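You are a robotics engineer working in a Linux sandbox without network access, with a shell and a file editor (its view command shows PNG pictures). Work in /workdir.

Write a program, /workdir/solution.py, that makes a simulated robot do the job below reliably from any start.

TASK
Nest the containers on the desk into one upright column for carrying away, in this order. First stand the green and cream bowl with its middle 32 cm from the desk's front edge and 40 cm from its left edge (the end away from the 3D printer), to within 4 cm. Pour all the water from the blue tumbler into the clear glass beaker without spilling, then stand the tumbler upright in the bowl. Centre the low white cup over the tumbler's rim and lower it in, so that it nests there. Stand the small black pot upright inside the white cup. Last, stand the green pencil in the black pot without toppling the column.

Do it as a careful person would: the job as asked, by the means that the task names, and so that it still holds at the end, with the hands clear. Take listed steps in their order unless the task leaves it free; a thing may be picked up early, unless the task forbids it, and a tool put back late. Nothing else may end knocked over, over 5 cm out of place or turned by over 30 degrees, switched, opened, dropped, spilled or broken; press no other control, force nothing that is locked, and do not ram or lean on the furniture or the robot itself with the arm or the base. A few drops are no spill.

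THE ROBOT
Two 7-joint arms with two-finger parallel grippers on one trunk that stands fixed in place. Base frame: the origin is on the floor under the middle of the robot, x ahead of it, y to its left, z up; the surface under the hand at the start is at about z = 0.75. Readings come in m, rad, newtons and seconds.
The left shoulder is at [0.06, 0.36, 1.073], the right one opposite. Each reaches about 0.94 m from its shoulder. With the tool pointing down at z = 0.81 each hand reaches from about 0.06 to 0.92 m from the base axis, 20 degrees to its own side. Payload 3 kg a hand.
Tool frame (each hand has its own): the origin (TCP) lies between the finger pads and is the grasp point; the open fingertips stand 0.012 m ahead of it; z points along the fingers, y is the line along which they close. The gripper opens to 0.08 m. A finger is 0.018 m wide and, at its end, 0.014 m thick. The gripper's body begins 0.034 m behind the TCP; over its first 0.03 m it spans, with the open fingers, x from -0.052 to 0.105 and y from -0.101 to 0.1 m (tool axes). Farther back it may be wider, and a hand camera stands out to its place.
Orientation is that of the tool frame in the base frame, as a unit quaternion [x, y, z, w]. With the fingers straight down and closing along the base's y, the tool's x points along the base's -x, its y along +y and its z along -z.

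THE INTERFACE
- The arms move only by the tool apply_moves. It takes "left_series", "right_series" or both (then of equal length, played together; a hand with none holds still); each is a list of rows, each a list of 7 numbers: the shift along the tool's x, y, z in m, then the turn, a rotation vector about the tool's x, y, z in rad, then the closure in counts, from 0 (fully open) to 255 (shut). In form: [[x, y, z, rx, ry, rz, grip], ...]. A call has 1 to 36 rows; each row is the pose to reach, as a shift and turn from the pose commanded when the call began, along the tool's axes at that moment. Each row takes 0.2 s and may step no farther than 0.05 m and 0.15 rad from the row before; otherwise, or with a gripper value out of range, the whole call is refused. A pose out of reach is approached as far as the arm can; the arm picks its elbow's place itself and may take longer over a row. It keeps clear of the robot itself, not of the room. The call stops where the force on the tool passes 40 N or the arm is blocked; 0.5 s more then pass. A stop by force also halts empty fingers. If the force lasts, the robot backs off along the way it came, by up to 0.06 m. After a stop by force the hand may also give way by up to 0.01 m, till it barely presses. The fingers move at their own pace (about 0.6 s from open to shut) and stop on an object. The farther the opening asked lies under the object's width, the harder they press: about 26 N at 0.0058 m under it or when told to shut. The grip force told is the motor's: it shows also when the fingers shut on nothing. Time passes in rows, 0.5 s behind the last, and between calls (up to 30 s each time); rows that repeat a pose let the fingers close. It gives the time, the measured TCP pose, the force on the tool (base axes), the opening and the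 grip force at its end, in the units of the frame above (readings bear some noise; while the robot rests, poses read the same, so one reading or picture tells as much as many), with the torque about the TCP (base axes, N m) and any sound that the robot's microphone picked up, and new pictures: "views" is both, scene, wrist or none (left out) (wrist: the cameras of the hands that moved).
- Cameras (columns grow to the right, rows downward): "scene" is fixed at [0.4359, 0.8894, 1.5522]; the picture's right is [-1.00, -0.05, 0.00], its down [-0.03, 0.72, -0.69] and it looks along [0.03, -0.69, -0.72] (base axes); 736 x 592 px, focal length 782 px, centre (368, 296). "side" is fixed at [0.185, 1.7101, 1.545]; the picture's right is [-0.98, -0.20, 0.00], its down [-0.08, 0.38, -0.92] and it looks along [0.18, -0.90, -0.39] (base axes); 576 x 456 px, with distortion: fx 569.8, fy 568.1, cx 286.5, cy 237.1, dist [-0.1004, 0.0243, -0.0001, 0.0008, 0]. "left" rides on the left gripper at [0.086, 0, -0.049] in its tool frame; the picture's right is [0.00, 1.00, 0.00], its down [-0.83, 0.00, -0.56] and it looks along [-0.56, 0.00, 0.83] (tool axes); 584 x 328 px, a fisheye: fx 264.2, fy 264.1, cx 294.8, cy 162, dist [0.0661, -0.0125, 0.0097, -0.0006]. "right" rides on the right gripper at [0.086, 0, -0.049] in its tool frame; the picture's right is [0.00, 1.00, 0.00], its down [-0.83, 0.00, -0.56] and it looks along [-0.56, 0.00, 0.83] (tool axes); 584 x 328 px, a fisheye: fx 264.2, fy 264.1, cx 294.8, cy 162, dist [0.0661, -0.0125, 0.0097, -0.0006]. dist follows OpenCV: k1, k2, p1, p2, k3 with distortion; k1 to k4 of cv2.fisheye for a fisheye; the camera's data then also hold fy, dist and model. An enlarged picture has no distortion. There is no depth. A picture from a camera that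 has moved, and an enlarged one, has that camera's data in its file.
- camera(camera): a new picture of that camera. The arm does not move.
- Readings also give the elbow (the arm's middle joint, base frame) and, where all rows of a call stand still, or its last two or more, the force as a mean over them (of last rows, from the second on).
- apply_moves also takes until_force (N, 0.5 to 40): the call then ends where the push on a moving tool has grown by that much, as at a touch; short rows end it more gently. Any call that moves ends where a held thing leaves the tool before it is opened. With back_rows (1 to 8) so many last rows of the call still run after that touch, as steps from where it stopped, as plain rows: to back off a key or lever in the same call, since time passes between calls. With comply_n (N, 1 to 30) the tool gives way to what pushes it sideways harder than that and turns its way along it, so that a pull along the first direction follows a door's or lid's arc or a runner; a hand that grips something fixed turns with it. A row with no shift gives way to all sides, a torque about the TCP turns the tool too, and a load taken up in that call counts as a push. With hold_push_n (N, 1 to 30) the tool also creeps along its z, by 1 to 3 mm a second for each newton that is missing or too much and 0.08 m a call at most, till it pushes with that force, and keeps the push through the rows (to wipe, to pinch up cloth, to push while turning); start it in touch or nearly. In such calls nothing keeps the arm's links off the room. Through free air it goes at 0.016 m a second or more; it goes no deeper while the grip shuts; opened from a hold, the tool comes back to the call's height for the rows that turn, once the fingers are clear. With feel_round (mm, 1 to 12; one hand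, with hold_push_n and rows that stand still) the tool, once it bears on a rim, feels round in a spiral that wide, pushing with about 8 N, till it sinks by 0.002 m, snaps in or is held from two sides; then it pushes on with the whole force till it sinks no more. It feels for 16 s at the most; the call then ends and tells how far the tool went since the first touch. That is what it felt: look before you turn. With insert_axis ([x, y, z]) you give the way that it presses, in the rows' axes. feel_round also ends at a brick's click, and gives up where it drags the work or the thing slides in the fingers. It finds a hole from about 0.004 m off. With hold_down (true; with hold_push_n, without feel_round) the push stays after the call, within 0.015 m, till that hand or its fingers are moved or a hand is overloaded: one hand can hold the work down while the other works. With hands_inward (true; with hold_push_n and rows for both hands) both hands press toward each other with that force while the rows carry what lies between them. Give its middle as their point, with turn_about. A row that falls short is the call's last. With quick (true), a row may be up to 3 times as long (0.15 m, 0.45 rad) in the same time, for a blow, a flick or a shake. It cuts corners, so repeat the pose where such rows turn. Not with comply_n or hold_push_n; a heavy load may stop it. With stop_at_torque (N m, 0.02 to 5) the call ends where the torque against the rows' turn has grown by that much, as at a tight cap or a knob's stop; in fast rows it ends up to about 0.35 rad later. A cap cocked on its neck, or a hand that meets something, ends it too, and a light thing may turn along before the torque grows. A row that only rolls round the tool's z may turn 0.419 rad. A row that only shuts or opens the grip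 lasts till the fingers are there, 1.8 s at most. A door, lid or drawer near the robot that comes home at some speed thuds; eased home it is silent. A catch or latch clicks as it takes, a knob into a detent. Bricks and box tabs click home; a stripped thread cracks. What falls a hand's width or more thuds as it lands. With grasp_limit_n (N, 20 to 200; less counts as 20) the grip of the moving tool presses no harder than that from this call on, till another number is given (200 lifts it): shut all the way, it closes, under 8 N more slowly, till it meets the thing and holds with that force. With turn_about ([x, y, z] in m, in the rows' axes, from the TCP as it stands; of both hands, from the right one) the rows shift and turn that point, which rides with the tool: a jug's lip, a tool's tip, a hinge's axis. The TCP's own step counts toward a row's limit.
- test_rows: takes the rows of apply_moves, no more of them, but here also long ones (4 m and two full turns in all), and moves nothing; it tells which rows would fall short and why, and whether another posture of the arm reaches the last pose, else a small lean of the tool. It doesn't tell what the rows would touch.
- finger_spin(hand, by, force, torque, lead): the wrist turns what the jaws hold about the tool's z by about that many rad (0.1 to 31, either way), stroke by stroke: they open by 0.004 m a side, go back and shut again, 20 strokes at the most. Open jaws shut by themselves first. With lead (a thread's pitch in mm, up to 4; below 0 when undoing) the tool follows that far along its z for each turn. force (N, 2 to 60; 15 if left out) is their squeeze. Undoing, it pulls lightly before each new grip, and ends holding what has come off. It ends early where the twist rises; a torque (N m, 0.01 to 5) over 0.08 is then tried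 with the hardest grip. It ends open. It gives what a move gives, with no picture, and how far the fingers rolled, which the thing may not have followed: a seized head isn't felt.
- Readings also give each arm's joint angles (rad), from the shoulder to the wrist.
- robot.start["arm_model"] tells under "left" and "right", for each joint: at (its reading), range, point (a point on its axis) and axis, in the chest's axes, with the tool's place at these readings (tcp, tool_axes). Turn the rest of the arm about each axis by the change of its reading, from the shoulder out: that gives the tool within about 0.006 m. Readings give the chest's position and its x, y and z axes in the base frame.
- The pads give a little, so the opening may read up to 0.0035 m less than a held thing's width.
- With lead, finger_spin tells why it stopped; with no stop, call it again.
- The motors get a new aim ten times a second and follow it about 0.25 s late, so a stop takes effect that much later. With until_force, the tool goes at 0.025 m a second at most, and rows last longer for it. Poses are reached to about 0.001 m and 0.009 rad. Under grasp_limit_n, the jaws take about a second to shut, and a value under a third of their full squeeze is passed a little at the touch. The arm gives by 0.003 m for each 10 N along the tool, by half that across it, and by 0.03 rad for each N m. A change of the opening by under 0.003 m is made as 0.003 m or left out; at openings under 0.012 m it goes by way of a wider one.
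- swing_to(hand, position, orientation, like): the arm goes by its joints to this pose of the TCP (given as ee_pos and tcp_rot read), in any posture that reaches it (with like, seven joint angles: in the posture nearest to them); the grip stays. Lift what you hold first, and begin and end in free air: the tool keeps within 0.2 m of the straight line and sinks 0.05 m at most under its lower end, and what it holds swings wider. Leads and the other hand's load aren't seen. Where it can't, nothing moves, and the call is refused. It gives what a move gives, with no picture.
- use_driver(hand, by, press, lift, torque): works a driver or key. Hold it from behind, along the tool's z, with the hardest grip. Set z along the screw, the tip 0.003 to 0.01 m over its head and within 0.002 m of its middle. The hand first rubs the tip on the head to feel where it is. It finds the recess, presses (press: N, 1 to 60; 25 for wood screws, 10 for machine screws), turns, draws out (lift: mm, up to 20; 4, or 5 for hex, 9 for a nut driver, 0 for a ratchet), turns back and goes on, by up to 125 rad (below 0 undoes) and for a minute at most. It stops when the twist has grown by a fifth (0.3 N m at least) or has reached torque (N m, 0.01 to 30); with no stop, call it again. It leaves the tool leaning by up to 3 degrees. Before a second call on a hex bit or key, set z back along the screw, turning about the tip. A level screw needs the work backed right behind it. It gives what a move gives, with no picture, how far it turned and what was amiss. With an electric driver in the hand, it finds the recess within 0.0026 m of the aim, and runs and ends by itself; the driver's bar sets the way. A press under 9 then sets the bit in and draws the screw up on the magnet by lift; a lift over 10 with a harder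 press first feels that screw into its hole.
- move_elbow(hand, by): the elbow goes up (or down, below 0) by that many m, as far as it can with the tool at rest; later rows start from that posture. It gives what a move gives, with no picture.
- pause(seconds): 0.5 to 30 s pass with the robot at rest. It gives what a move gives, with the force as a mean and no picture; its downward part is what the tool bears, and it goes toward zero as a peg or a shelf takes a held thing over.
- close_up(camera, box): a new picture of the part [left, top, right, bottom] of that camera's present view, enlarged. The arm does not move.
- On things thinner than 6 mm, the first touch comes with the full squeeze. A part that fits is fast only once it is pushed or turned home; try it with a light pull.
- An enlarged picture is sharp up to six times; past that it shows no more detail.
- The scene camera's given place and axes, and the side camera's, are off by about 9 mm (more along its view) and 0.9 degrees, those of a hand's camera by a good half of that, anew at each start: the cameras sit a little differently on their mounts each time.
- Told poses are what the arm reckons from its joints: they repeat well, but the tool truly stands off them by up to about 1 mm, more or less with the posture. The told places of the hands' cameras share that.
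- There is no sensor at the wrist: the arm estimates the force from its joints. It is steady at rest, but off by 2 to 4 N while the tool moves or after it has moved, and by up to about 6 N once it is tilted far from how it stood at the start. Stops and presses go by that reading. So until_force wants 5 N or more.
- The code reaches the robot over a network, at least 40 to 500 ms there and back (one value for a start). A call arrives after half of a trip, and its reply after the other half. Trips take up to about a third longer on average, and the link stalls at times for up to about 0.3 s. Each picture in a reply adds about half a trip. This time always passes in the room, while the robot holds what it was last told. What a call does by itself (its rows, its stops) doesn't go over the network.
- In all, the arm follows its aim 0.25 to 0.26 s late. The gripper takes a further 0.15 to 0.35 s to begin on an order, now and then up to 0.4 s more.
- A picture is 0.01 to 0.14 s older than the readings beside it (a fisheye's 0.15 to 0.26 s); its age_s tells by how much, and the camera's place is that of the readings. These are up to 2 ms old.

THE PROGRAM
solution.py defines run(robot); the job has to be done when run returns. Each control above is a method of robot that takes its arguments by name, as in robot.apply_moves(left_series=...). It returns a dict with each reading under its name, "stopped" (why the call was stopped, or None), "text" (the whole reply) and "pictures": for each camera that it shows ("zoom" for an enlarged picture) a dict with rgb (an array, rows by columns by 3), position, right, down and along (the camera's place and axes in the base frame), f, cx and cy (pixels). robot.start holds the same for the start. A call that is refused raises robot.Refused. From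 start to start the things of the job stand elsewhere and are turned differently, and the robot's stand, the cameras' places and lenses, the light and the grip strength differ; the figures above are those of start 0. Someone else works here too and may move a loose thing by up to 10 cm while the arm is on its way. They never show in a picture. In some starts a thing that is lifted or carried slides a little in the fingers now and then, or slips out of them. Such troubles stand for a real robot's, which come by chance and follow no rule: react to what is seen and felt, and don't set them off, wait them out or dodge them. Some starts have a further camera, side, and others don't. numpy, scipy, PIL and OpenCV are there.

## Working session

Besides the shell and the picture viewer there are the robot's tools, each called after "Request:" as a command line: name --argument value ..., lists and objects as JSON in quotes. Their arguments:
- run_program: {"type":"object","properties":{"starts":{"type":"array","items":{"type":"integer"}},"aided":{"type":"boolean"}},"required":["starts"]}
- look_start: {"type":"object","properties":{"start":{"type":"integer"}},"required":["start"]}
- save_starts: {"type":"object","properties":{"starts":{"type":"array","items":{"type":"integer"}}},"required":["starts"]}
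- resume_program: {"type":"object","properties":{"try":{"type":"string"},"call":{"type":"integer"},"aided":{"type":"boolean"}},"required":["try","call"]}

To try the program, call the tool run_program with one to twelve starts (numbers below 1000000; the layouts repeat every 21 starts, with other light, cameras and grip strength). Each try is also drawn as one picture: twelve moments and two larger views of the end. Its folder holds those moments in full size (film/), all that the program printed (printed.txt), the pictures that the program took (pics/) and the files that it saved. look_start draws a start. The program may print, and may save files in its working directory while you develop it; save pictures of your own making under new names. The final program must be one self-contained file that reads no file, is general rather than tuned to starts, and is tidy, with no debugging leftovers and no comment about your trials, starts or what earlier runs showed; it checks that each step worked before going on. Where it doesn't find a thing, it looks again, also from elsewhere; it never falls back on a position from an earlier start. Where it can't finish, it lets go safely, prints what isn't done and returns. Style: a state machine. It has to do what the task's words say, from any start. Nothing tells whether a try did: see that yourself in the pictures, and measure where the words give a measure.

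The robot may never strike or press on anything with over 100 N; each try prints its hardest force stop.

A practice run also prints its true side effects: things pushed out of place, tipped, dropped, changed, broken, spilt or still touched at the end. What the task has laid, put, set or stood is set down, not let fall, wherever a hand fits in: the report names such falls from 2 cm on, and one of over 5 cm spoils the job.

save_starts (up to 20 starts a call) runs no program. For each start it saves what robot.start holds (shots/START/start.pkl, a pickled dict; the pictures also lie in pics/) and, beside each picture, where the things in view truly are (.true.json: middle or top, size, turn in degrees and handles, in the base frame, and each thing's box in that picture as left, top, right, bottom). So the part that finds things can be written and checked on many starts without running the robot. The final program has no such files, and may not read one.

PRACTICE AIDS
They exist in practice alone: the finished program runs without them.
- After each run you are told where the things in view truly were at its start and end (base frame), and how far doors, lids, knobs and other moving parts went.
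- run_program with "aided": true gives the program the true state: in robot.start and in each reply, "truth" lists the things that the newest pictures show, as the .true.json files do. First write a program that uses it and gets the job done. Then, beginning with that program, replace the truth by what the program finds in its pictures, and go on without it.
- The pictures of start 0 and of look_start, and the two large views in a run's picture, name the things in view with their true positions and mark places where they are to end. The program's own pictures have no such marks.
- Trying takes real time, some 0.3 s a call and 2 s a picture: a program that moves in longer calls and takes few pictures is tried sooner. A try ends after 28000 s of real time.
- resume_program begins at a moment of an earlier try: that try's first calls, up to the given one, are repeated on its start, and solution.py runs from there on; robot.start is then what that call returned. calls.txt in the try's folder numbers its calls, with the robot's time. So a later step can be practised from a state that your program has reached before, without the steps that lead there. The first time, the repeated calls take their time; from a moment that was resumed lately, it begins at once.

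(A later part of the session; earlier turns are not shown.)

View /workdir/v/m.png

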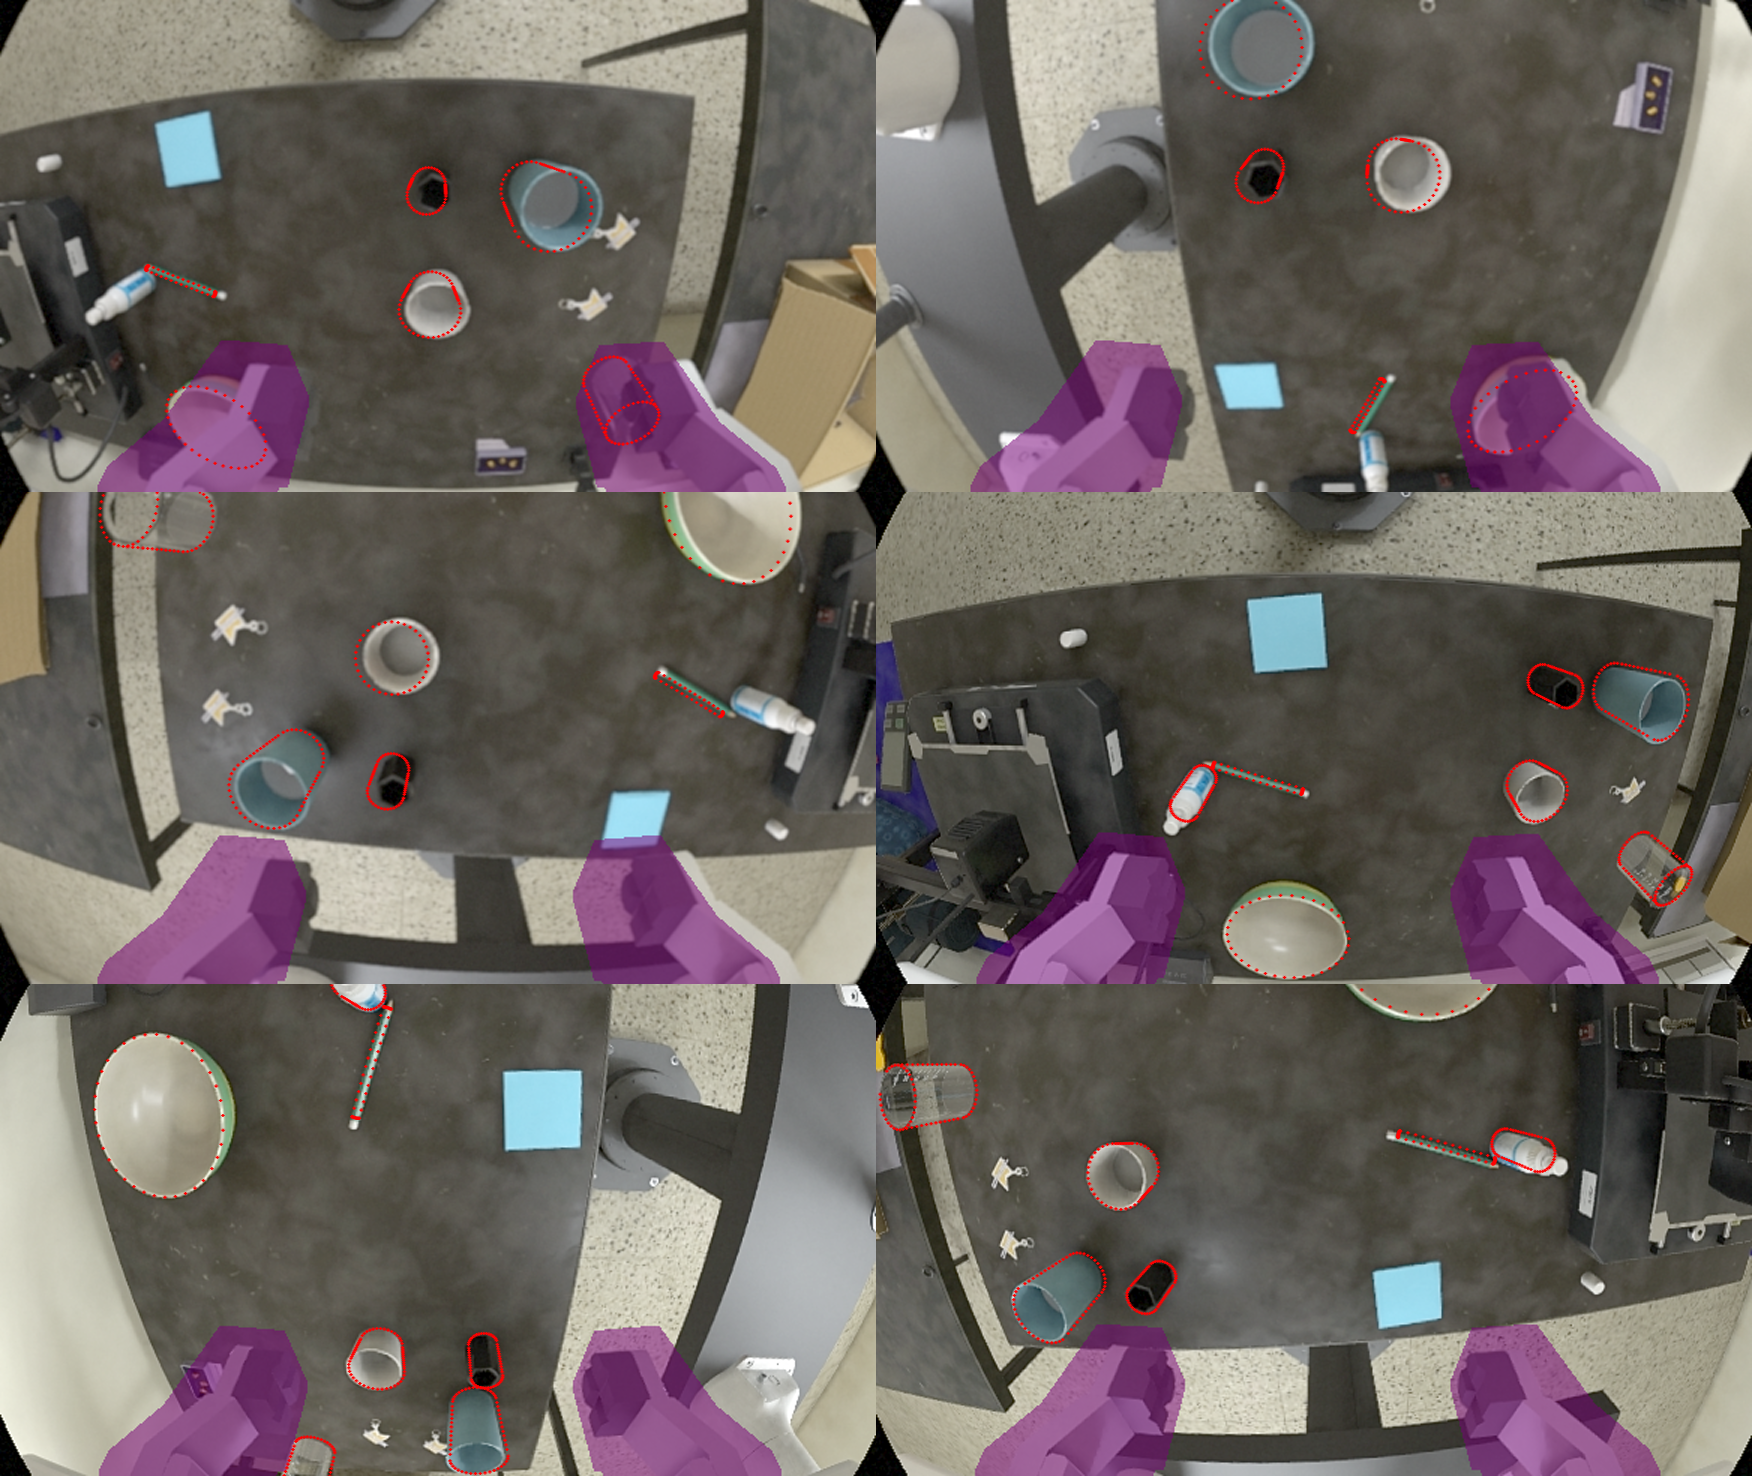

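```bash
cd /workdir && wc -l src/*.py && cat src/a_base.py
```

```text
  445 src/a_base.py
   91 src/b_eyes.py
  227 src/c_plan.py
  337 src/d_job.py
 1100 total
"""Nest the containers on the desk into one column: bowl, tumbler, cup, pot, pencil.

Both hand cameras survey the desk and are calibrated on what they see.  A state machine then
works through the job.  Each step looks at its thing again from close by, plans a clear way,
checks the grip and checks the result.

A tool pose is [x, y, z, yaw, pitch, roll] in the base frame.  With all angles zero the fingers
point down and the camera is on the robot's side.  Yaw is about the vertical and is not wrapped,
so that it tells how far the wrist is wound.  Pitch tips the fingers away from the camera's side.
"""
from dataclasses import dataclass, replace
from enum import Enum, auto

import cv2
import numpy as np
from scipy import ndimage
from scipy.spatial.transform import Rotation

UP = np.array([0.0, 0.0, 1.0])
DESK_Z = 0.75
BOWL_SPOT = (0.32, -0.40)


class Setback(Exception):
    """A step did not work out; the state machine recovers and tries again."""


# --------------------------------------------------------------------------------------------
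# Geometry

def unit(v):
    v = np.asarray(v, float)
    return v / np.maximum(np.linalg.norm(v, axis=-1, keepdims=True), 1e-12)


def dot(a, b):
    return np.sum(a * b, axis=-1)


def heading(angle):
    return np.stack([np.cos(angle), np.sin(angle), np.zeros_like(angle, float)], -1)


def turn(axis, angle):
    """Rotation matrices about one unit axis, for any array of angles."""
    k = np.cross(np.eye(3), axis)
    angle = np.asarray(angle, float)[..., None, None]
    return np.eye(3) + np.sin(angle) * k + (1 - np.cos(angle)) * (k @ k)


def frame(pose):
    """The tool's axes (columns) at one or many poses."""
    pose = np.asarray(pose, float)
    x, y, z = np.eye(3)
    return turn(z, pose[..., 3]) @ turn(y, np.pi - pose[..., 4]) @ turn(x, pose[..., 5])


def tilt_of(up):
    """The pitch and roll at which the direction `up`, given in tool axes, is vertical."""
    return np.arcsin(np.clip(-up[0], -1, 1)), np.arctan2(-up[1], -up[2])


def pose_from(position, axes, near_yaw):
    pitch, roll = tilt_of(axes[2])
    rest = axes @ frame([0, 0, 0, 0, pitch, roll]).T
    yaw = np.arctan2(rest[1, 0], rest[0, 0])
    return np.array([*position, near_yaw + (yaw - near_yaw + np.pi) % (2 * np.pi) - np.pi, pitch, roll])


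def shifted(pose, shift):
    """The pose(s) moved by a shift in base axes."""
    shift = np.asarray(shift, float)
    return pose + np.concatenate([shift, np.zeros_like(shift)], -1)


def raised(pose, height):
    return shifted(pose, np.multiply.outer(height, UP))


def carried(pose, spheres):
    """Spheres [x, y, z, radius] given in tool axes, as they lie at the pose(s)."""
    centres = pose[..., None, :3] + spheres[:, :3] @ np.swapaxes(frame(pose), -1, -2)
    return np.concatenate([centres, np.broadcast_to(spheres[:, 3:], centres.shape[:-1] + (1,))], -1)


def side_axes(axis):
    """Two unit vectors square to the axis and to each other."""
    first = unit(np.cross(axis, [0.48, 0.6, 0.64]))
    return first, np.cross(axis, first)


# --------------------------------------------------------------------------------------------
# The things and the room

@dataclass(frozen=True)
class Shape:
    """A thing as a blunt cone.

    `tone` weighs the logarithms of red, green and blue so that it stands out, by `contrast` or
    more, between the heights `seen`.  The next thing of the column rests at the height `floor`.
    """
    name: str
    height: float
    foot_radius: float
    rim_radius: float
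    tone: tuple
    contrast: float
    seen: tuple
    floor: float = 0.0

    def radius_at(self, height):
        return self.foot_radius + (self.rim_radius - self.foot_radius) * height / self.height


GREY = (0.33, 0.34, 0.33)
DARK = (-0.33, -0.34, -0.33)
BOWL = Shape("bowl", 0.066, 0.058, 0.077, (1, 0, 0), 0.25, (0.062, 0.066), floor=0.004)
TUMBLER = Shape("tumbler", 0.095, 0.031, 0.036, (-1, 0.5, 0.5), 0.12, (0, 0.095), floor=0.049)
BEAKER = Shape("beaker", 0.095, 0.034, 0.035, GREY, 0.08, (0, 0.095))
CUP = Shape("cup", 0.045, 0.027, 0.033, (1, 0, 0), 0.3, (0, 0.045), floor=0.004)
POT = Shape("pot", 0.058, 0.018, 0.018, DARK, 0.15, (0, 0.058), floor=0.004)
PENCIL = Shape("pencil", 0.127, 0.0036, 0.0036, (-1, 1, 0), 0.15, (0.01, 0.117))
BOTTLE = Shape("spray bottle", 0.114, 0.0155, 0.0155, (0, 0, 1), 0.3, (0, 0.075))
COLUMN = (BOWL, TUMBLER, CUP, POT, PENCIL)


@dataclass(frozen=True, eq=False)
class Thing:
    """A shape at a place: `foot` is the middle of its bottom, `axis` points to its top."""
    shape: Shape
    foot: np.ndarray
    axis: np.ndarray

    @property
    def top(self):
        return self.foot + self.shape.height * self.axis

    @property
    def middle(self):
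        return (self.foot + self.top) / 2

    @property
    def upright(self):
        return self.axis[2] > 0.97

    def moved(self, shift, rotation=np.eye(3), about=np.zeros(3)):
        return Thing(self.shape, about + rotation @ (self.foot - about) + shift, rotation @ self.axis)

    def reversed(self):
        return Thing(self.shape, self.top, -self.axis)

    def in_tool(self, pose):
        axes = frame(pose)
        return self.moved(-axes.T @ pose[:3], axes.T)

    def in_base(self, pose):
        return self.moved(pose[:3], frame(pose))

    def distance_to(self, other):
        """How far the end that moved most is from where it is on `other`."""
        return max(np.linalg.norm(self.foot - other.foot), np.linalg.norm(self.top - other.top))

    def spheres(self):
        """Points on the thing's surface, as spheres of no size."""
        a, b = side_axes(self.axis)
        angle = np.linspace(0, 2 * np.pi, 16 if self.shape is BOWL else 10, endpoint=False)[:, None]
        ring = np.cos(angle) * a + np.sin(angle) * b
        points = [self.foot[None]]
        for height in np.linspace(0, self.shape.height, 4):
            points.append(self.foot + height * self.axis + self.shape.radius_at(height) * ring)
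        return np.pad(np.concatenate(points), ((0, 0), (0, 1)))


# Space to keep out of, as (x range, y range, z range) from the desk's front left corner.
KEEP_OUT = np.array([
    [(0.10, 0.48), (-1.25, -0.767), (0.0, 0.075)],    # printer base and bed
    [(0.26, 0.46), (-1.25, -0.757), (0.0, 0.215)],    # gantry, motor and leads
    [(0.19, 0.30), (-1.25, -0.825), (0.0, 0.24)],     # print head
    [(0.26, 0.36), (-1.25, -0.758), (0.0, 0.70)],     # printer frame
    [(0.17, 0.45), (-1.25, -0.80), (0.42, 0.75)],     # spool
    [(0.51, 0.62), (-0.81, -0.70), (0.0, 0.07)],      # power supply
    [(0.465, 0.62), (-0.245, -0.155), (0.0, 0.02)],   # small parts along the wall
    [(0.503, 0.537), (-0.097, -0.063), (0.0, 0.247)],  # printed tower
    [(0.69, 0.90), (-1.50, 1.00), (0.0, 1.50)],       # wall
    [(0.52, 0.70), (-1.25, 0.00), (0.46, 1.00)],      # bins on the wall
    [(-0.16, 0.70), (0.08, 1.00), (0.0, 0.025)],      # next desk
    [(0.14, 0.56), (0.16, 0.60), (0.0, 0.205)],       # carton on it
])
DESK_SIZE = np.array([0.60, 0.76])


class Room:
    """Where things are.  Every obstacle is an upright prism with a rounded-rectangle plan."""

    def __init__(self):
        self.corner = None
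        self.desk_axes = np.eye(3)
        self.things = {}
        self.stacked = []

    def on_desk(self, x, y):
        """The base-frame point that lies x behind the front edge and -y from the left edge."""
        return self.corner + np.multiply.outer(x, self.desk_axes[:, 0]) + np.multiply.outer(y, self.desk_axes[:, 1])

    def within_desk(self, points, margin=0.0):
        local = (points - self.corner) @ self.desk_axes
        return ((local[..., 0] > margin) & (local[..., 0] < DESK_SIZE[0] - margin)
                & (local[..., 1] < -margin) & (local[..., 1] > margin - DESK_SIZE[1]))

    def prisms(self, skip):
        """Rows of [x, y, cos, sin, half length, half width, corner radius, bottom, top]."""
        rows = []
        for (x0, x1), (y0, y1), (z0, z1) in KEEP_OUT:
            centre = self.on_desk((x0 + x1) / 2, (y0 + y1) / 2)
            rows.append([*centre[:2], *self.desk_axes[:2, 0], (x1 - x0) / 2, (y1 - y0) / 2, 0,
                         DESK_Z + z0, DESK_Z + z1])
        for shape, thing in self.things.items():
            if shape not in skip:
                level = np.hypot(*thing.axis[:2])
                along = thing.axis[:2] / level if level > 1e-6 else (1, 0)
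                top = max(thing.foot[2], thing.top[2]) + level * shape.rim_radius
                rows.append([*thing.middle[:2], *along, level * shape.height / 2, 0, shape.rim_radius, DESK_Z, top])
        return np.array(rows)

    def plan_distance(self, spheres, skip):
        prisms = self.prisms(skip)
        x, y, cos, sin, length, width, radius = prisms[:, :7].T
        dx, dy = spheres[..., 0:1] - x, spheres[..., 1:2] - y
        along = np.maximum(np.abs(dx * cos + dy * sin) - length, 0)
        across = np.maximum(np.abs(dy * cos - dx * sin) - width, 0)
        return np.maximum(np.hypot(along, across) - radius, 0), prisms[:, 7], prisms[:, 8]

    def gap(self, spheres, skip=()):
        """The least distance from each set of spheres to any obstacle (not the desk top)."""
        level, bottom, top = self.plan_distance(spheres, skip)
        z = spheres[..., 2:3]
        upright = np.maximum(np.maximum(z - top, bottom - z), 0)
        return (np.hypot(level, upright).min(-1) - spheres[..., 3]).min(-1)

    def lift_needed(self, spheres, margin, skip=()):
        """How far each set of spheres has to rise to pass over everything by the margin."""
        level, bottom, top = self.plan_distance(spheres, skip)
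        reach = (spheres[..., 3] + margin[..., None])[..., None]
        over = top + np.sqrt(np.maximum(reach ** 2 - level ** 2, 0)) - spheres[..., 2:3]
        return np.where((level < reach) & (bottom <= DESK_Z), over, -np.inf).max((-1, -2))


def height_over_desk(spheres):
    return (spheres[..., 2] - spheres[..., 3]).min(-1) - DESK_Z


# --------------------------------------------------------------------------------------------
# The arms

FULL_OPENING = 0.08
FINGER_TIP = 0.012
FINGER_HALF_WIDTH = 0.009

HAND = np.array(
    [(x, y, -0.044, 0.0105) for x in (-0.011, 0.011) for y in np.linspace(-0.091, 0.091, 11)]
    + [(0, y, z, 0.028) for z in (-0.068, -0.095) for y in np.linspace(-0.078, 0.078, 7)]
    + [(-0.037, 0, z, 0.022) for z in (-0.06, -0.074)]
    + [(0.094, 0, -0.066, 0.021), (0.068, 0, -0.08, 0.012), (0.046, 0, -0.09, 0.012)]
    + [(-0.018, y, -0.132, 0.036) for y in (-0.06, 0.06)]
    + [(0, 0, z, 0.049) for z in (-0.135, -0.16, -0.19, -0.22, -0.25)])


def fingers(opening):
    half = opening / 2
    one = np.array([(-0.003, half + 0.007, 0.005, 0.008), (0.003, half + 0.007, 0.005, 0.008),
                    (0, half + 0.009, -0.008, 0.011), (0, half + 0.017, -0.023, 0.012)])
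    return np.concatenate([one, one * [1, -1, 1, 1]])


class Link:
    """Passes calls to the robot and keeps its newest readings."""

    def __init__(self, robot):
        self.robot = robot
        self.readings = dict(robot.start)

    def call(self, name, **arguments):
        try:
            reply = getattr(self.robot, name)(**arguments)
        except self.robot.Refused as refusal:
            raise Setback(f"the robot refused {name}: {refusal}") from refusal
        self.readings.update(reply)
        return reply


@dataclass(frozen=True)
class Pace:
    """The longest step and turn of one row, and over how many rows the speed builds up."""
    step: float
    angle: float
    ramp: int


FREE = Pace(0.038, 0.125, 2)
CARRY = Pace(0.022, 0.09, 2)
BRIMFUL = Pace(0.016, 0.06, 3)
CREEP = Pace(0.008, 0.04, 1)
POURING = Pace(0.004, 0.028, 2)


class Arm:
    """One arm: its kinematics, its moves and what it holds (a Thing in tool axes)."""

    MOST_ROWS = 36
    EASY_POSTURE = np.array([0.3, 0.1, 0.0, 2.0, 0.0, 1.25, 0.3])

    def __init__(self, link, side):
        self.link, self.side = link, side
        self.outward = 1 if side == "left" else -1
        model = link.readings["arm_model"][side]
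        chest = np.array(link.readings["chest position"])
        self.zero = np.array(model["at"])
        self.low, self.high = np.array(model["range"]).T
        self.points = np.array(model["point"]) + chest
        self.axes = unit(model["axis"])
        self.tcp = np.array(model["tcp"]) + chest
        self.tool_axes = np.array(model["tool_axes"]).T
        self.rest = np.array([0.24, 0.62 * self.outward, 1.17, 0.5 * self.outward, 0, 0])
        self.yaw = 0.0
        self.closure = 0
        self.held = None

    def read(self, name):
        return np.array(self.link.readings[f"{self.side}_{name}"], float)

    @property
    def pose(self):
        return pose_from(self.read("ee_pos"), Rotation.from_quat(self.read("tcp_rot")).as_matrix(), self.yaw)

    @property
    def width(self):
        return float(self.read("width"))

    def forward(self, joints):
        """The tool's place and axes, and every joint's point and axis, for many postures."""
        rotation, offset = np.broadcast_to(np.eye(3), (len(joints), 3, 3)), 0.0
        points, axes = [], []
        for point, axis, angle in zip(self.points, self.axes, (joints - self.zero).T):
            points.append(rotation @ point + offset)
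            axes.append(rotation @ axis)
            rotation = rotation @ turn(axis, angle)
            offset = points[-1] - rotation @ point
        return rotation @ self.tcp + offset, rotation @ self.tool_axes, np.stack(points, 1), np.stack(axes, 1)

    def step_toward(self, joints, position, axes, elbow_pull=0.0):
        """One damped least-squares step that keeps off the joint limits, as the robot's own do."""
        tcp, tool, points, joint_axes = self.forward(joints)
        twist = np.cross(tool, axes, axis=1).sum(2) / 2
        error = np.concatenate([position - tcp, 0.3 * twist], 1)
        jacobian = np.swapaxes(np.concatenate([np.cross(joint_axes, tcp[:, None] - points), 0.3 * joint_axes], 2), 1, 2)
        wish = 0.5 * (np.clip(joints, self.low + 0.25, self.high - 0.25) - joints)
        wish[:, 2] -= elbow_pull * joints[:, 2]
        rest = error - (jacobian @ wish[..., None])[..., 0]
        square = jacobian @ np.swapaxes(jacobian, 1, 2) + 2e-4 * np.eye(6)
        change = wish + (np.swapaxes(jacobian, 1, 2) @ np.linalg.solve(square, rest[..., None]))[..., 0]
        change /= np.maximum(1, np.abs(change).max(1, keepdims=True) / 0.5)
        return np.clip(joints + change, self.low, self.high), np.linalg.norm(error, axis=1)

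    def trace(self, paths, joints, elbow_pull=0.0):
        """Follow many paths from the given joints.  Gives the joints and the room that is left
        at each pose: the least angle to a joint limit or a stretched elbow, 0 if out of reach."""
        joints = np.broadcast_to(joints, (len(paths), 7))
        postures, slack = [], []
        for poses, axes in zip(np.swapaxes(paths, 0, 1), np.swapaxes(frame(paths), 0, 1)):
            for _ in range(3):
                joints, miss = self.step_toward(joints, poses[:, :3], axes, elbow_pull)
            room = np.minimum(np.minimum(joints - self.low, self.high - joints).min(1), joints[:, 3] - 0.6)
            postures.append(joints)
            slack.append(np.where(miss < 0.006, np.maximum(room, 0), 0))
        return np.stack(postures, 1), np.stack(slack, 1)

    def trace_afresh(self, paths):
        """As `trace`, with each path reached from an easy posture."""
        tcp, tool, _, _ = self.forward(self.EASY_POSTURE[None])
        lead = np.linspace(np.broadcast_to(pose_from(tcp[0], tool[0], 0.0), paths[:, 0].shape), paths[:, 0], 8, axis=1)
        postures, slack = self.trace(np.concatenate([lead[:, 1:], paths], 1), self.EASY_POSTURE, 0.01)
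        return postures[:, 7:], slack[:, 7:]

    def links(self, joints):
        """Spheres around the wrist joint, the forearm and the elbow."""
        _, _, points, axes = self.forward(joints.reshape(-1, 7))
        wrist, elbow = points[:, 5], points[:, 3]
        centres = [wrist + offset * axes[:, 5] for offset in (-0.055, 0, 0.055)]
        centres += [wrist + part * (elbow - wrist) for part in (0.25, 0.5, 0.75, 1)]
        radii = np.broadcast_to([[0.058], [0.058], [0.058], [0.085], [0.075], [0.075], [0.09]], (len(wrist), 7, 1))
        return np.concatenate([np.stack(centres, 1), radii], 2).reshape(joints.shape[:-1] + (7, 4))

    def rows(self, poses):
        """The poses as rows for the robot: shifts and turns from where the tool is."""
        here = self.pose
        axes = frame(here)
        turns = Rotation.from_matrix(axes.T @ frame(poses)).as_rotvec()
        for before, now in zip(turns, turns[1:]):
            other = now - 2 * np.pi * unit(now)
            if np.linalg.norm(other - before) < np.linalg.norm(now - before):
                now[:] = other
        return [[*shift, *rotation, self.closure]
                for shift, rotation in zip(((poses[:, :3] - here[:3]) @ axes).tolist(), turns.tolist())]

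    def play(self, poses, **options):
        """One call of apply_moves.  Gives the reason why it stopped early, or None."""
        reply = self.link.call("apply_moves", **{f"{self.side}_series": self.rows(poses)}, **options)
        self.yaw = poses[np.argmin(np.linalg.norm(poses[:, :3] - self.read("ee_pos"), axis=1)), 3] \
            if reply["stopped"] else poses[-1, 3]
        return reply["stopped"]

    def glide(self, waypoints, pace, **options):
        """Go smoothly through the waypoints.  Gives the reason for an early stop, or None."""
        path = np.vstack([self.pose, waypoints])
        steps = np.diff(path, axis=0)
        effort = np.maximum(np.linalg.norm(steps[:, :3], axis=1) / pace.step,
                            np.linalg.norm(steps[:, 3:], axis=1) / pace.angle)
        along = np.concatenate([[0], np.cumsum(effort + 1e-9)])
        legs = int(np.ceil(along[-1] / (self.MOST_ROWS - pace.ramp - 2)))
        index = np.arange(int(np.ceil(along[-1] / legs)) + pace.ramp)
        speed = np.minimum(np.minimum(index + 1, index[::-1] + 1) / (pace.ramp + 1), 1)
        progress = np.append(np.cumsum(speed) / speed.sum(), 1)
        for leg in range(legs):
            marks = (leg + progress) * along[-1] / legs
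            stop = self.play(np.stack([np.interp(marks, along, column) for column in path.T], 1), **options)
            if stop:
                return stop
        return None

    def go(self, waypoints, pace, **options):
        """As `glide`, where any stop or shortfall is a setback."""
        stop = self.glide(waypoints, pace, **options)
        if stop:
            raise Setback(f"the {self.side} arm stopped: {stop}")
        miss = self.pose - np.atleast_2d(waypoints)[-1]
        if np.linalg.norm(miss[:3]) > 0.008 or np.linalg.norm(miss[3:]) > 0.06:
            raise Setback(f"the {self.side} arm fell short of its pose")

    def aim_opening(self, opening):
        """Set the opening that the fingers take during the next move."""
        self.closure = int(round(255 * np.clip(1 - opening / FULL_OPENING, 0, 1)))

    def set_opening(self, opening):
        self.aim_opening(opening)
        self.play(np.tile(self.pose, (3, 1)))
```

```bash
cd /workdir && cat src/b_eyes.py && cat shim.py && cat vt.py && cat sheet.py && cat build.sh && cat solution.py
```

```text
# --------------------------------------------------------------------------------------------
# Seeing

LENS_LIMIT = 1.08
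FINGER_PARTS = [[(x, y, z) for x in (-0.0115, 0.0115) for y, z in section] for section in (
    [(0, 0.013), (0.016, 0.013), (0, -0.012), (0.021, -0.012)],
    [(0.002, -0.012), (0.021, -0.012), (0.008, -0.026), (0.03, -0.026), (0.008, -0.05), (0.03, -0.05)])]


def outline(thing, eye, count):
    """Points of a thing's outline as seen from the eye, a point just outside each, and which of
    them show.  The thing may stand for many: its foot and axis can be arrays."""
    shape = thing.shape
    foot, axis = thing.foot[..., None, :], thing.axis[..., None, :]
    eye_height = dot(eye - foot, axis)
    radial = eye - foot - eye_height[..., None] * axis
    near = unit(radial)
    side = np.cross(axis, near)
    graze = shape.radius_at(eye_height) / np.linalg.norm(radial, axis=-1)

    ring = np.linspace(-np.pi, np.pi, count, endpoint=False)
    flank = np.linspace(*shape.seen, count // 3 + 2)[1:-1]
    flank_angle = np.arccos(np.clip(graze, -1, 1)) + 0 * flank
    angle = np.concatenate([ring + 0 * graze, ring + 0 * graze, flank_angle, -flank_angle], -1)[..., None]
    height = np.concatenate([np.repeat(shape.seen, count), flank, flank])[:, None]
    out = np.cos(angle) * near + np.sin(angle) * side
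    points = foot + height * axis + shape.radius_at(height) * out

    wall_shows = np.cos(ring) > graze
    shows = np.concatenate([wall_shows != (eye_height < shape.seen[0]),
                            (wall_shows != (eye_height > shape.seen[1])) | (shape is BEAKER),
                            np.repeat((np.abs(graze) < 1) & (shape is not BOWL), 2 * len(flank), -1)], -1)
    tangent = np.where(np.arange(len(height))[:, None] < 2 * count, np.cross(axis, out), axis)
    normal = unit(np.cross(points - eye, tangent))
    middle = foot + np.mean(shape.seen) * axis
    return points, normal * np.sign(dot(normal, points - middle))[..., None], shows


class View:
    """One picture of a hand camera.  `mount` is how far that camera sits off its told place and
    axes, as a shift and a turn; the array is shared, so that calibration corrects all views."""

    def __init__(self, picture, mount):
        self.mount = mount
        self.told_place = np.array(picture["position"])
        self.told_axes = np.array([picture["right"], picture["down"], picture["along"]]).T
        self.centre = np.array([picture["cx"], picture["cy"]])
        self.focal = np.array([picture["f"], picture["fy"]])
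        self.distortion = [*picture["dist"][::-1], 1]
        self.logs = np.log(cv2.GaussianBlur(picture["rgb"].astype(np.float32), (0, 0), 0.8) + 8)

    @property
    def place(self):
        return self.told_place + self.told_axes @ self.mount[:3]

    def project(self, points, limit=LENS_LIMIT):
        axes = self.told_axes @ Rotation.from_rotvec(self.mount[3:]).as_matrix()
        local = (points - self.place) @ axes
        off_axis = np.sqrt(local[..., :1] ** 2 + local[..., 1:2] ** 2) + 1e-12
        angle = np.arctan2(off_axis, local[..., 2:])
        bent = np.where(angle < limit, angle * np.polyval(self.distortion, angle * angle), 9.0)
        return self.centre + self.focal * local[..., :2] * (bent / off_axis)

    def hide(self, points):
        """Leave the part of the picture that the points cover out of all judgement."""
        pixels = self.project(np.asarray(points)[:, :3], limit=1.6)
        pixels = pixels[np.linalg.norm(pixels - self.centre, axis=1) < 1000]
        if len(pixels) > 2:
            cover = cv2.fillConvexPoly(np.zeros(self.logs.shape[:2], np.uint8), cv2.convexHull(pixels.astype(np.int32)), 1)
            self.logs = np.where(cv2.dilate(cover, np.ones((7, 7), np.uint8))[..., None], np.float32("nan"), self.logs)

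    def sample(self, tone, pixels):
        """The tone at the pixels; not a number where the picture doesn't tell."""
        flat = pixels.astype(np.float32).reshape(-1, 2)
        rows = np.resize(flat, (len(flat) // 4096 + 1, min(len(flat), 4096), 2))
        values = cv2.remap(self.logs @ np.float32(tone), rows, None, cv2.INTER_LINEAR, borderValue=np.nan)
        return values.ravel()[:len(flat)].reshape(pixels.shape[:-1])

    def edges(self, shape, points, normals, reach, stride=1):
        """How strongly the shape's edge shows at each offset of up to `reach` strides outward from
        the points (1 is a clear edge), and how many pixels the points move for a metre outward."""
        pixels = self.project(points)
        outward = (self.project(points + 1e-4 * normals) - pixels) / 1e-4
        offsets = stride * np.arange(-reach - 1, reach + 2)
        profile = self.sample(shape.tone, pixels[..., None, :] + offsets[:, None] * unit(outward)[..., None, :])
        drop = profile[..., :-2] - profile[..., 2:]
        if shape is BEAKER:
            drop = np.sqrt(ndimage.convolve1d(np.diff(profile) ** 2, [2.0, 2.0], axis=-1)[..., :-2])
        return drop / shape.contrast, np.linalg.norm(outward, axis=-1)
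"""dev shim: records calls, logs truth, optionally replaces Eyes by the truth"""
import sys,pickle,time,shutil,numpy as np
from scipy.spatial.transform import Rotation as Rot
np.set_printoptions(precision=4,suppress=True,linewidth=200)
NAMES={'bowl':'BOWL','water tumbler':'TUMBLER','lab beaker':'BEAKER','desiccant cup':'CUP','printed pot':'POT','pencil':'PENCIL','spray bottle':'BOTTLE'}
class Rec:
    def __init__(s,robot):
        s.r=robot; s.start=robot.start; s.Refused=robot.Refused; s.truth={}; s.rec=[]; s.L=dict(robot.start); s.n=0; s.job=None; s.note(robot.start); s.seen=dict(s.truth); s.tag=''
    def note(s,r):
        for t in r.get('truth') or []:
            s.truth[t['name']+('_top' if 'top' in t else '')]=t
    def __getattr__(s,name):
        f=getattr(s.r,name)
        def g(**k):
            r=f(**k); s.n+=1; s.note(r); s.L.update({a:b for a,b in r.items() if a not in('pictures','truth')})
            fr=sys._getframe(1); st=[]
            while fr and len(st)<12:
                if 'main' in fr.f_code.co_filename: st.append(fr.f_code.co_name)
                fr=fr.f_back
            st=[x for x in st if x not in('call','play','glide','go','run','<lambda>')]
            J=s.job
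            for c,p in (r.get('pictures') or {}).items():
                s.rec.append(dict(n=s.n,cam=k.get('camera'),kind=c,pic=p,L={a:b for a,b in s.L.items() if a not in('arm_model','text','pictures','truth')},truth={a:b for a,b in s.truth.items() if a in NAMES or a=='black desk top_top'},stack=st,
                    held={a.side:(a.held.shape.name,a.held.foot,a.held.axis) for a in J.arms if a.held} if J else {},stacked=[x.name for x in J.room.stacked] if J else []))
            if name in('apply_moves','pause'):
                h='left' if 'left_series' in k else 'right'
                if name=='pause' and J: h=next((a.side for a in J.arms if a.held),'left')
                msg=f"    #{s.n} t={s.L['clock']} {'<'.join(st[:3])} {h[0]} n={len(k.get(h+'_series',[]))} p={np.round(s.L[h+'_ee_pos'],3).tolist()} w={s.L[h+'_width']}"
                if J:
                    a=J.arms[h=='right']; msg+=f" ypr={np.degrees(a.pose[3:]).round().tolist()} q={np.round(s.L[h+'_joint angles'],1).tolist()}"
                    if a.held:
                        nm=[n for n,v in NAMES.items() if v.lower()==a.held.shape.name][0]
                        if nm in s.truth:
                            t=s.truth[nm]; R=Rot.from_quat(s.L[h+'_tcp_rot']).as_matrix()
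                            msg+=f" heldErr={((R.T@(np.array(t['centre'])-s.L[h+'_ee_pos'])-a.held.middle)*1000).round().tolist()} tilt={t['tilt']}"
                print(msg)
                for l in r['text'].split('\n'):
                    if any(w in l for w in('stopped','reach','sound','heard','short','thud','clear of')): print('      !!',l[:170])
                for n in NAMES:
                    if n in s.truth:
                        c=np.array(s.truth[n]['centre']); held=J and any(a.held and a.held.shape.name==NAMES[n].lower() for a in J.arms)
                        if n in s.seen and not held and np.linalg.norm(c-s.seen[n]['centre'])>0.0025: print('      ** MOVED',n,s.seen[n]['centre'],'->',c.tolist(),'tilt',s.truth[n].get('tilt'))
                        s.seen[n]=s.truth[n]
            return r
        return g
def true_thing(M,name,t):
    sh=getattr(M,NAMES[name]); c=np.array(t['centre'])
    if name=='pencil' and c[2]<0.76: ax=-M.heading(np.radians(t['yaw']))
    elif name=='spray bottle': return M.Thing(sh,np.array([c[0],c[1],0.75]),M.UP)
    else: ax=M.UP
    return M.Thing(sh,c-ax*sh.height/2,ax)
def truth_eyes(M,rec):
    class TE:
        def __init__(s,link,room): s.link,s.room=link,room
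        def look(s,arm): s.link.call('camera',camera=arm.side); return arm
        def survey(s,views):
            s.room.corner=np.array(rec.truth['black desk top_top']['top'])+[-.3,.38,0]; s.refresh(None)
            s.room.things.setdefault(M.BOTTLE,M.Thing(M.BOTTLE,s.room.on_desk(.228,-.69),M.UP))
        def refresh(s,view,focus=None):
            for n in NAMES:
                if n in rec.truth and not any(a.held and a.held.shape is getattr(M,NAMES[n]) for a in rec.job.arms): s.room.things[getattr(M,NAMES[n])]=true_thing(M,n,rec.truth[n])
        def look_for_beaker(s,arm):
            o=[a for a in rec.job.arms if a is not arm][0]; s.link.call('camera',camera='scene'); s.refresh(None)
        def is_bare(s,feet,r): return np.ones(len(feet),bool)
        def held_thing(s,view,arm):
            n=[n for n,v in NAMES.items() if getattr(M,v) is arm.held.shape][0]
            c=M.frame(arm.pose).T@(np.array(rec.truth[n]['centre'])-arm.pose[:3])
            if n=='bowl': return M.Thing(M.BOWL,arm.held.foot+(c-arm.held.middle),arm.held.axis)
            return arm.held.moved(c-arm.held.middle)
    return TE
def run(robot,truth=False,hook=None):
    out=sys.stdout; sys.stdout=open('log.txt','w',buffering=1)
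    shutil.copy('/workdir/main.py','main_used.py'); sys.path.insert(0,'/workdir'); import main as M
    rec=Rec(robot)
    if truth: M.Eyes=truth_eyes(M,rec)
    t=time.time(); c=time.process_time()
    try:
        job=M.Job(rec); rec.job=job
        if hook: hook(M,job,rec)
        job.run()
        print('setbacks',job.setbacks,file=out)
    except Exception:
        import traceback; traceback.print_exc(file=sys.stdout); print('EXC',file=out)
    finally:
        print('real',round(time.time()-t),'cpu',round(time.process_time()-c))
        pickle.dump(rec.rec,open('rec.pkl','wb'))
"""vision test helpers"""
import pickle,glob,numpy as np,cv2,shim,main as M
from sheet import sheet,lab
from scipy.spatial.transform import Rotation as Rot
def load(run): return pickle.load(open(f'runs/{run}/rec.pkl','rb'))
RUNS=sorted(f.split('/')[1] for f in glob.glob('runs/01[12]*/rec.pkl'))
def truth(r):
    return {getattr(M,shim.NAMES[n]):shim.true_thing(M,n,t) for n,t in r['truth'].items() if n in shim.NAMES}
def pose(r):
    h=r['cam']; return M.pose_from(np.array(r['L'][h+'_ee_pos']),Rot.from_quat(r['L'][h+'_tcp_rot']).as_matrix(),0.)
def view(r,mounts):
    v=M.View(r['pic'],mounts[r['cam']]); p=pose(r); half=r['L'][r['cam']+'_width']/2
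    for part in M.FINGER_PARTS:
        for s in(-1,1): v.hide(p[:3]+((np.array(part)+[0,half,0])*[1,s,1])@M.frame(p).T)
    v.rgb=r['pic']['rgb']; return v
def draw(v,things,s=1.5,g=0.6,dots=True):
    im=(255*(v.rgb[...,::-1]/255)**g).astype(np.uint8); m=np.isnan(v.logs[...,0]); im[m]=im[m]//2+np.uint8([60,0,60])
    im=cv2.resize(im,None,fx=s,fy=s,interpolation=cv2.INTER_CUBIC)
    for t in things:
        p,n,sh=M.outline(t,v.place,36)
        for u in v.project(p[sh]):
            if abs(u).max()<2000: cv2.circle(im,tuple((((u+.5)*s-.5)*16).astype(int)),16,(0,0,255),-1,cv2.LINE_AA,4)
    return im
import sys,pickle,numpy as np,cv2
def sheet(ims,cols,out='v/m.png'):
    H=max(i.shape[0] for i in ims); W=max(i.shape[1] for i in ims)
    ims=[np.pad(i,((0,H-i.shape[0]),(0,W-i.shape[1]),(0,0))) for i in ims]
    while len(ims)%cols: ims.append(ims[0]*0)
    cv2.imwrite(out,np.vstack([np.hstack(ims[i:i+cols]) for i in range(0,len(ims),cols)]))
def lab(im,t): cv2.putText(im,t,(3,12),0,0.45,(0,255,255),1,cv2.LINE_AA); return im
if __name__=='__main__':
    rec=pickle.load(open(sys.argv[1]+'/rec.pkl','rb')); a,b=int(sys.argv[2]),int(sys.argv[3]); s=float(sys.argv[4]) if len(sys.argv)>4 else 0.75
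    sheet([lab(cv2.resize(np.ascontiguousarray(r['pic']['rgb'][...,::-1]),None,fx=s,fy=s,interpolation=cv2.INTER_AREA),f"{i} {r['cam']} {r['stack'][1:3]}") for i,r in list(enumerate(rec))[a:b]],int(1760/584/s))
cd /workdir; cat src/a_base.py src/b_eyes.py src/c_plan.py src/d_job.py > main.py; python3 -m py_compile main.py
import sys; sys.path.insert(0,'/workdir')
import shim
def run(robot): shim.run(robot,truth=True)
```

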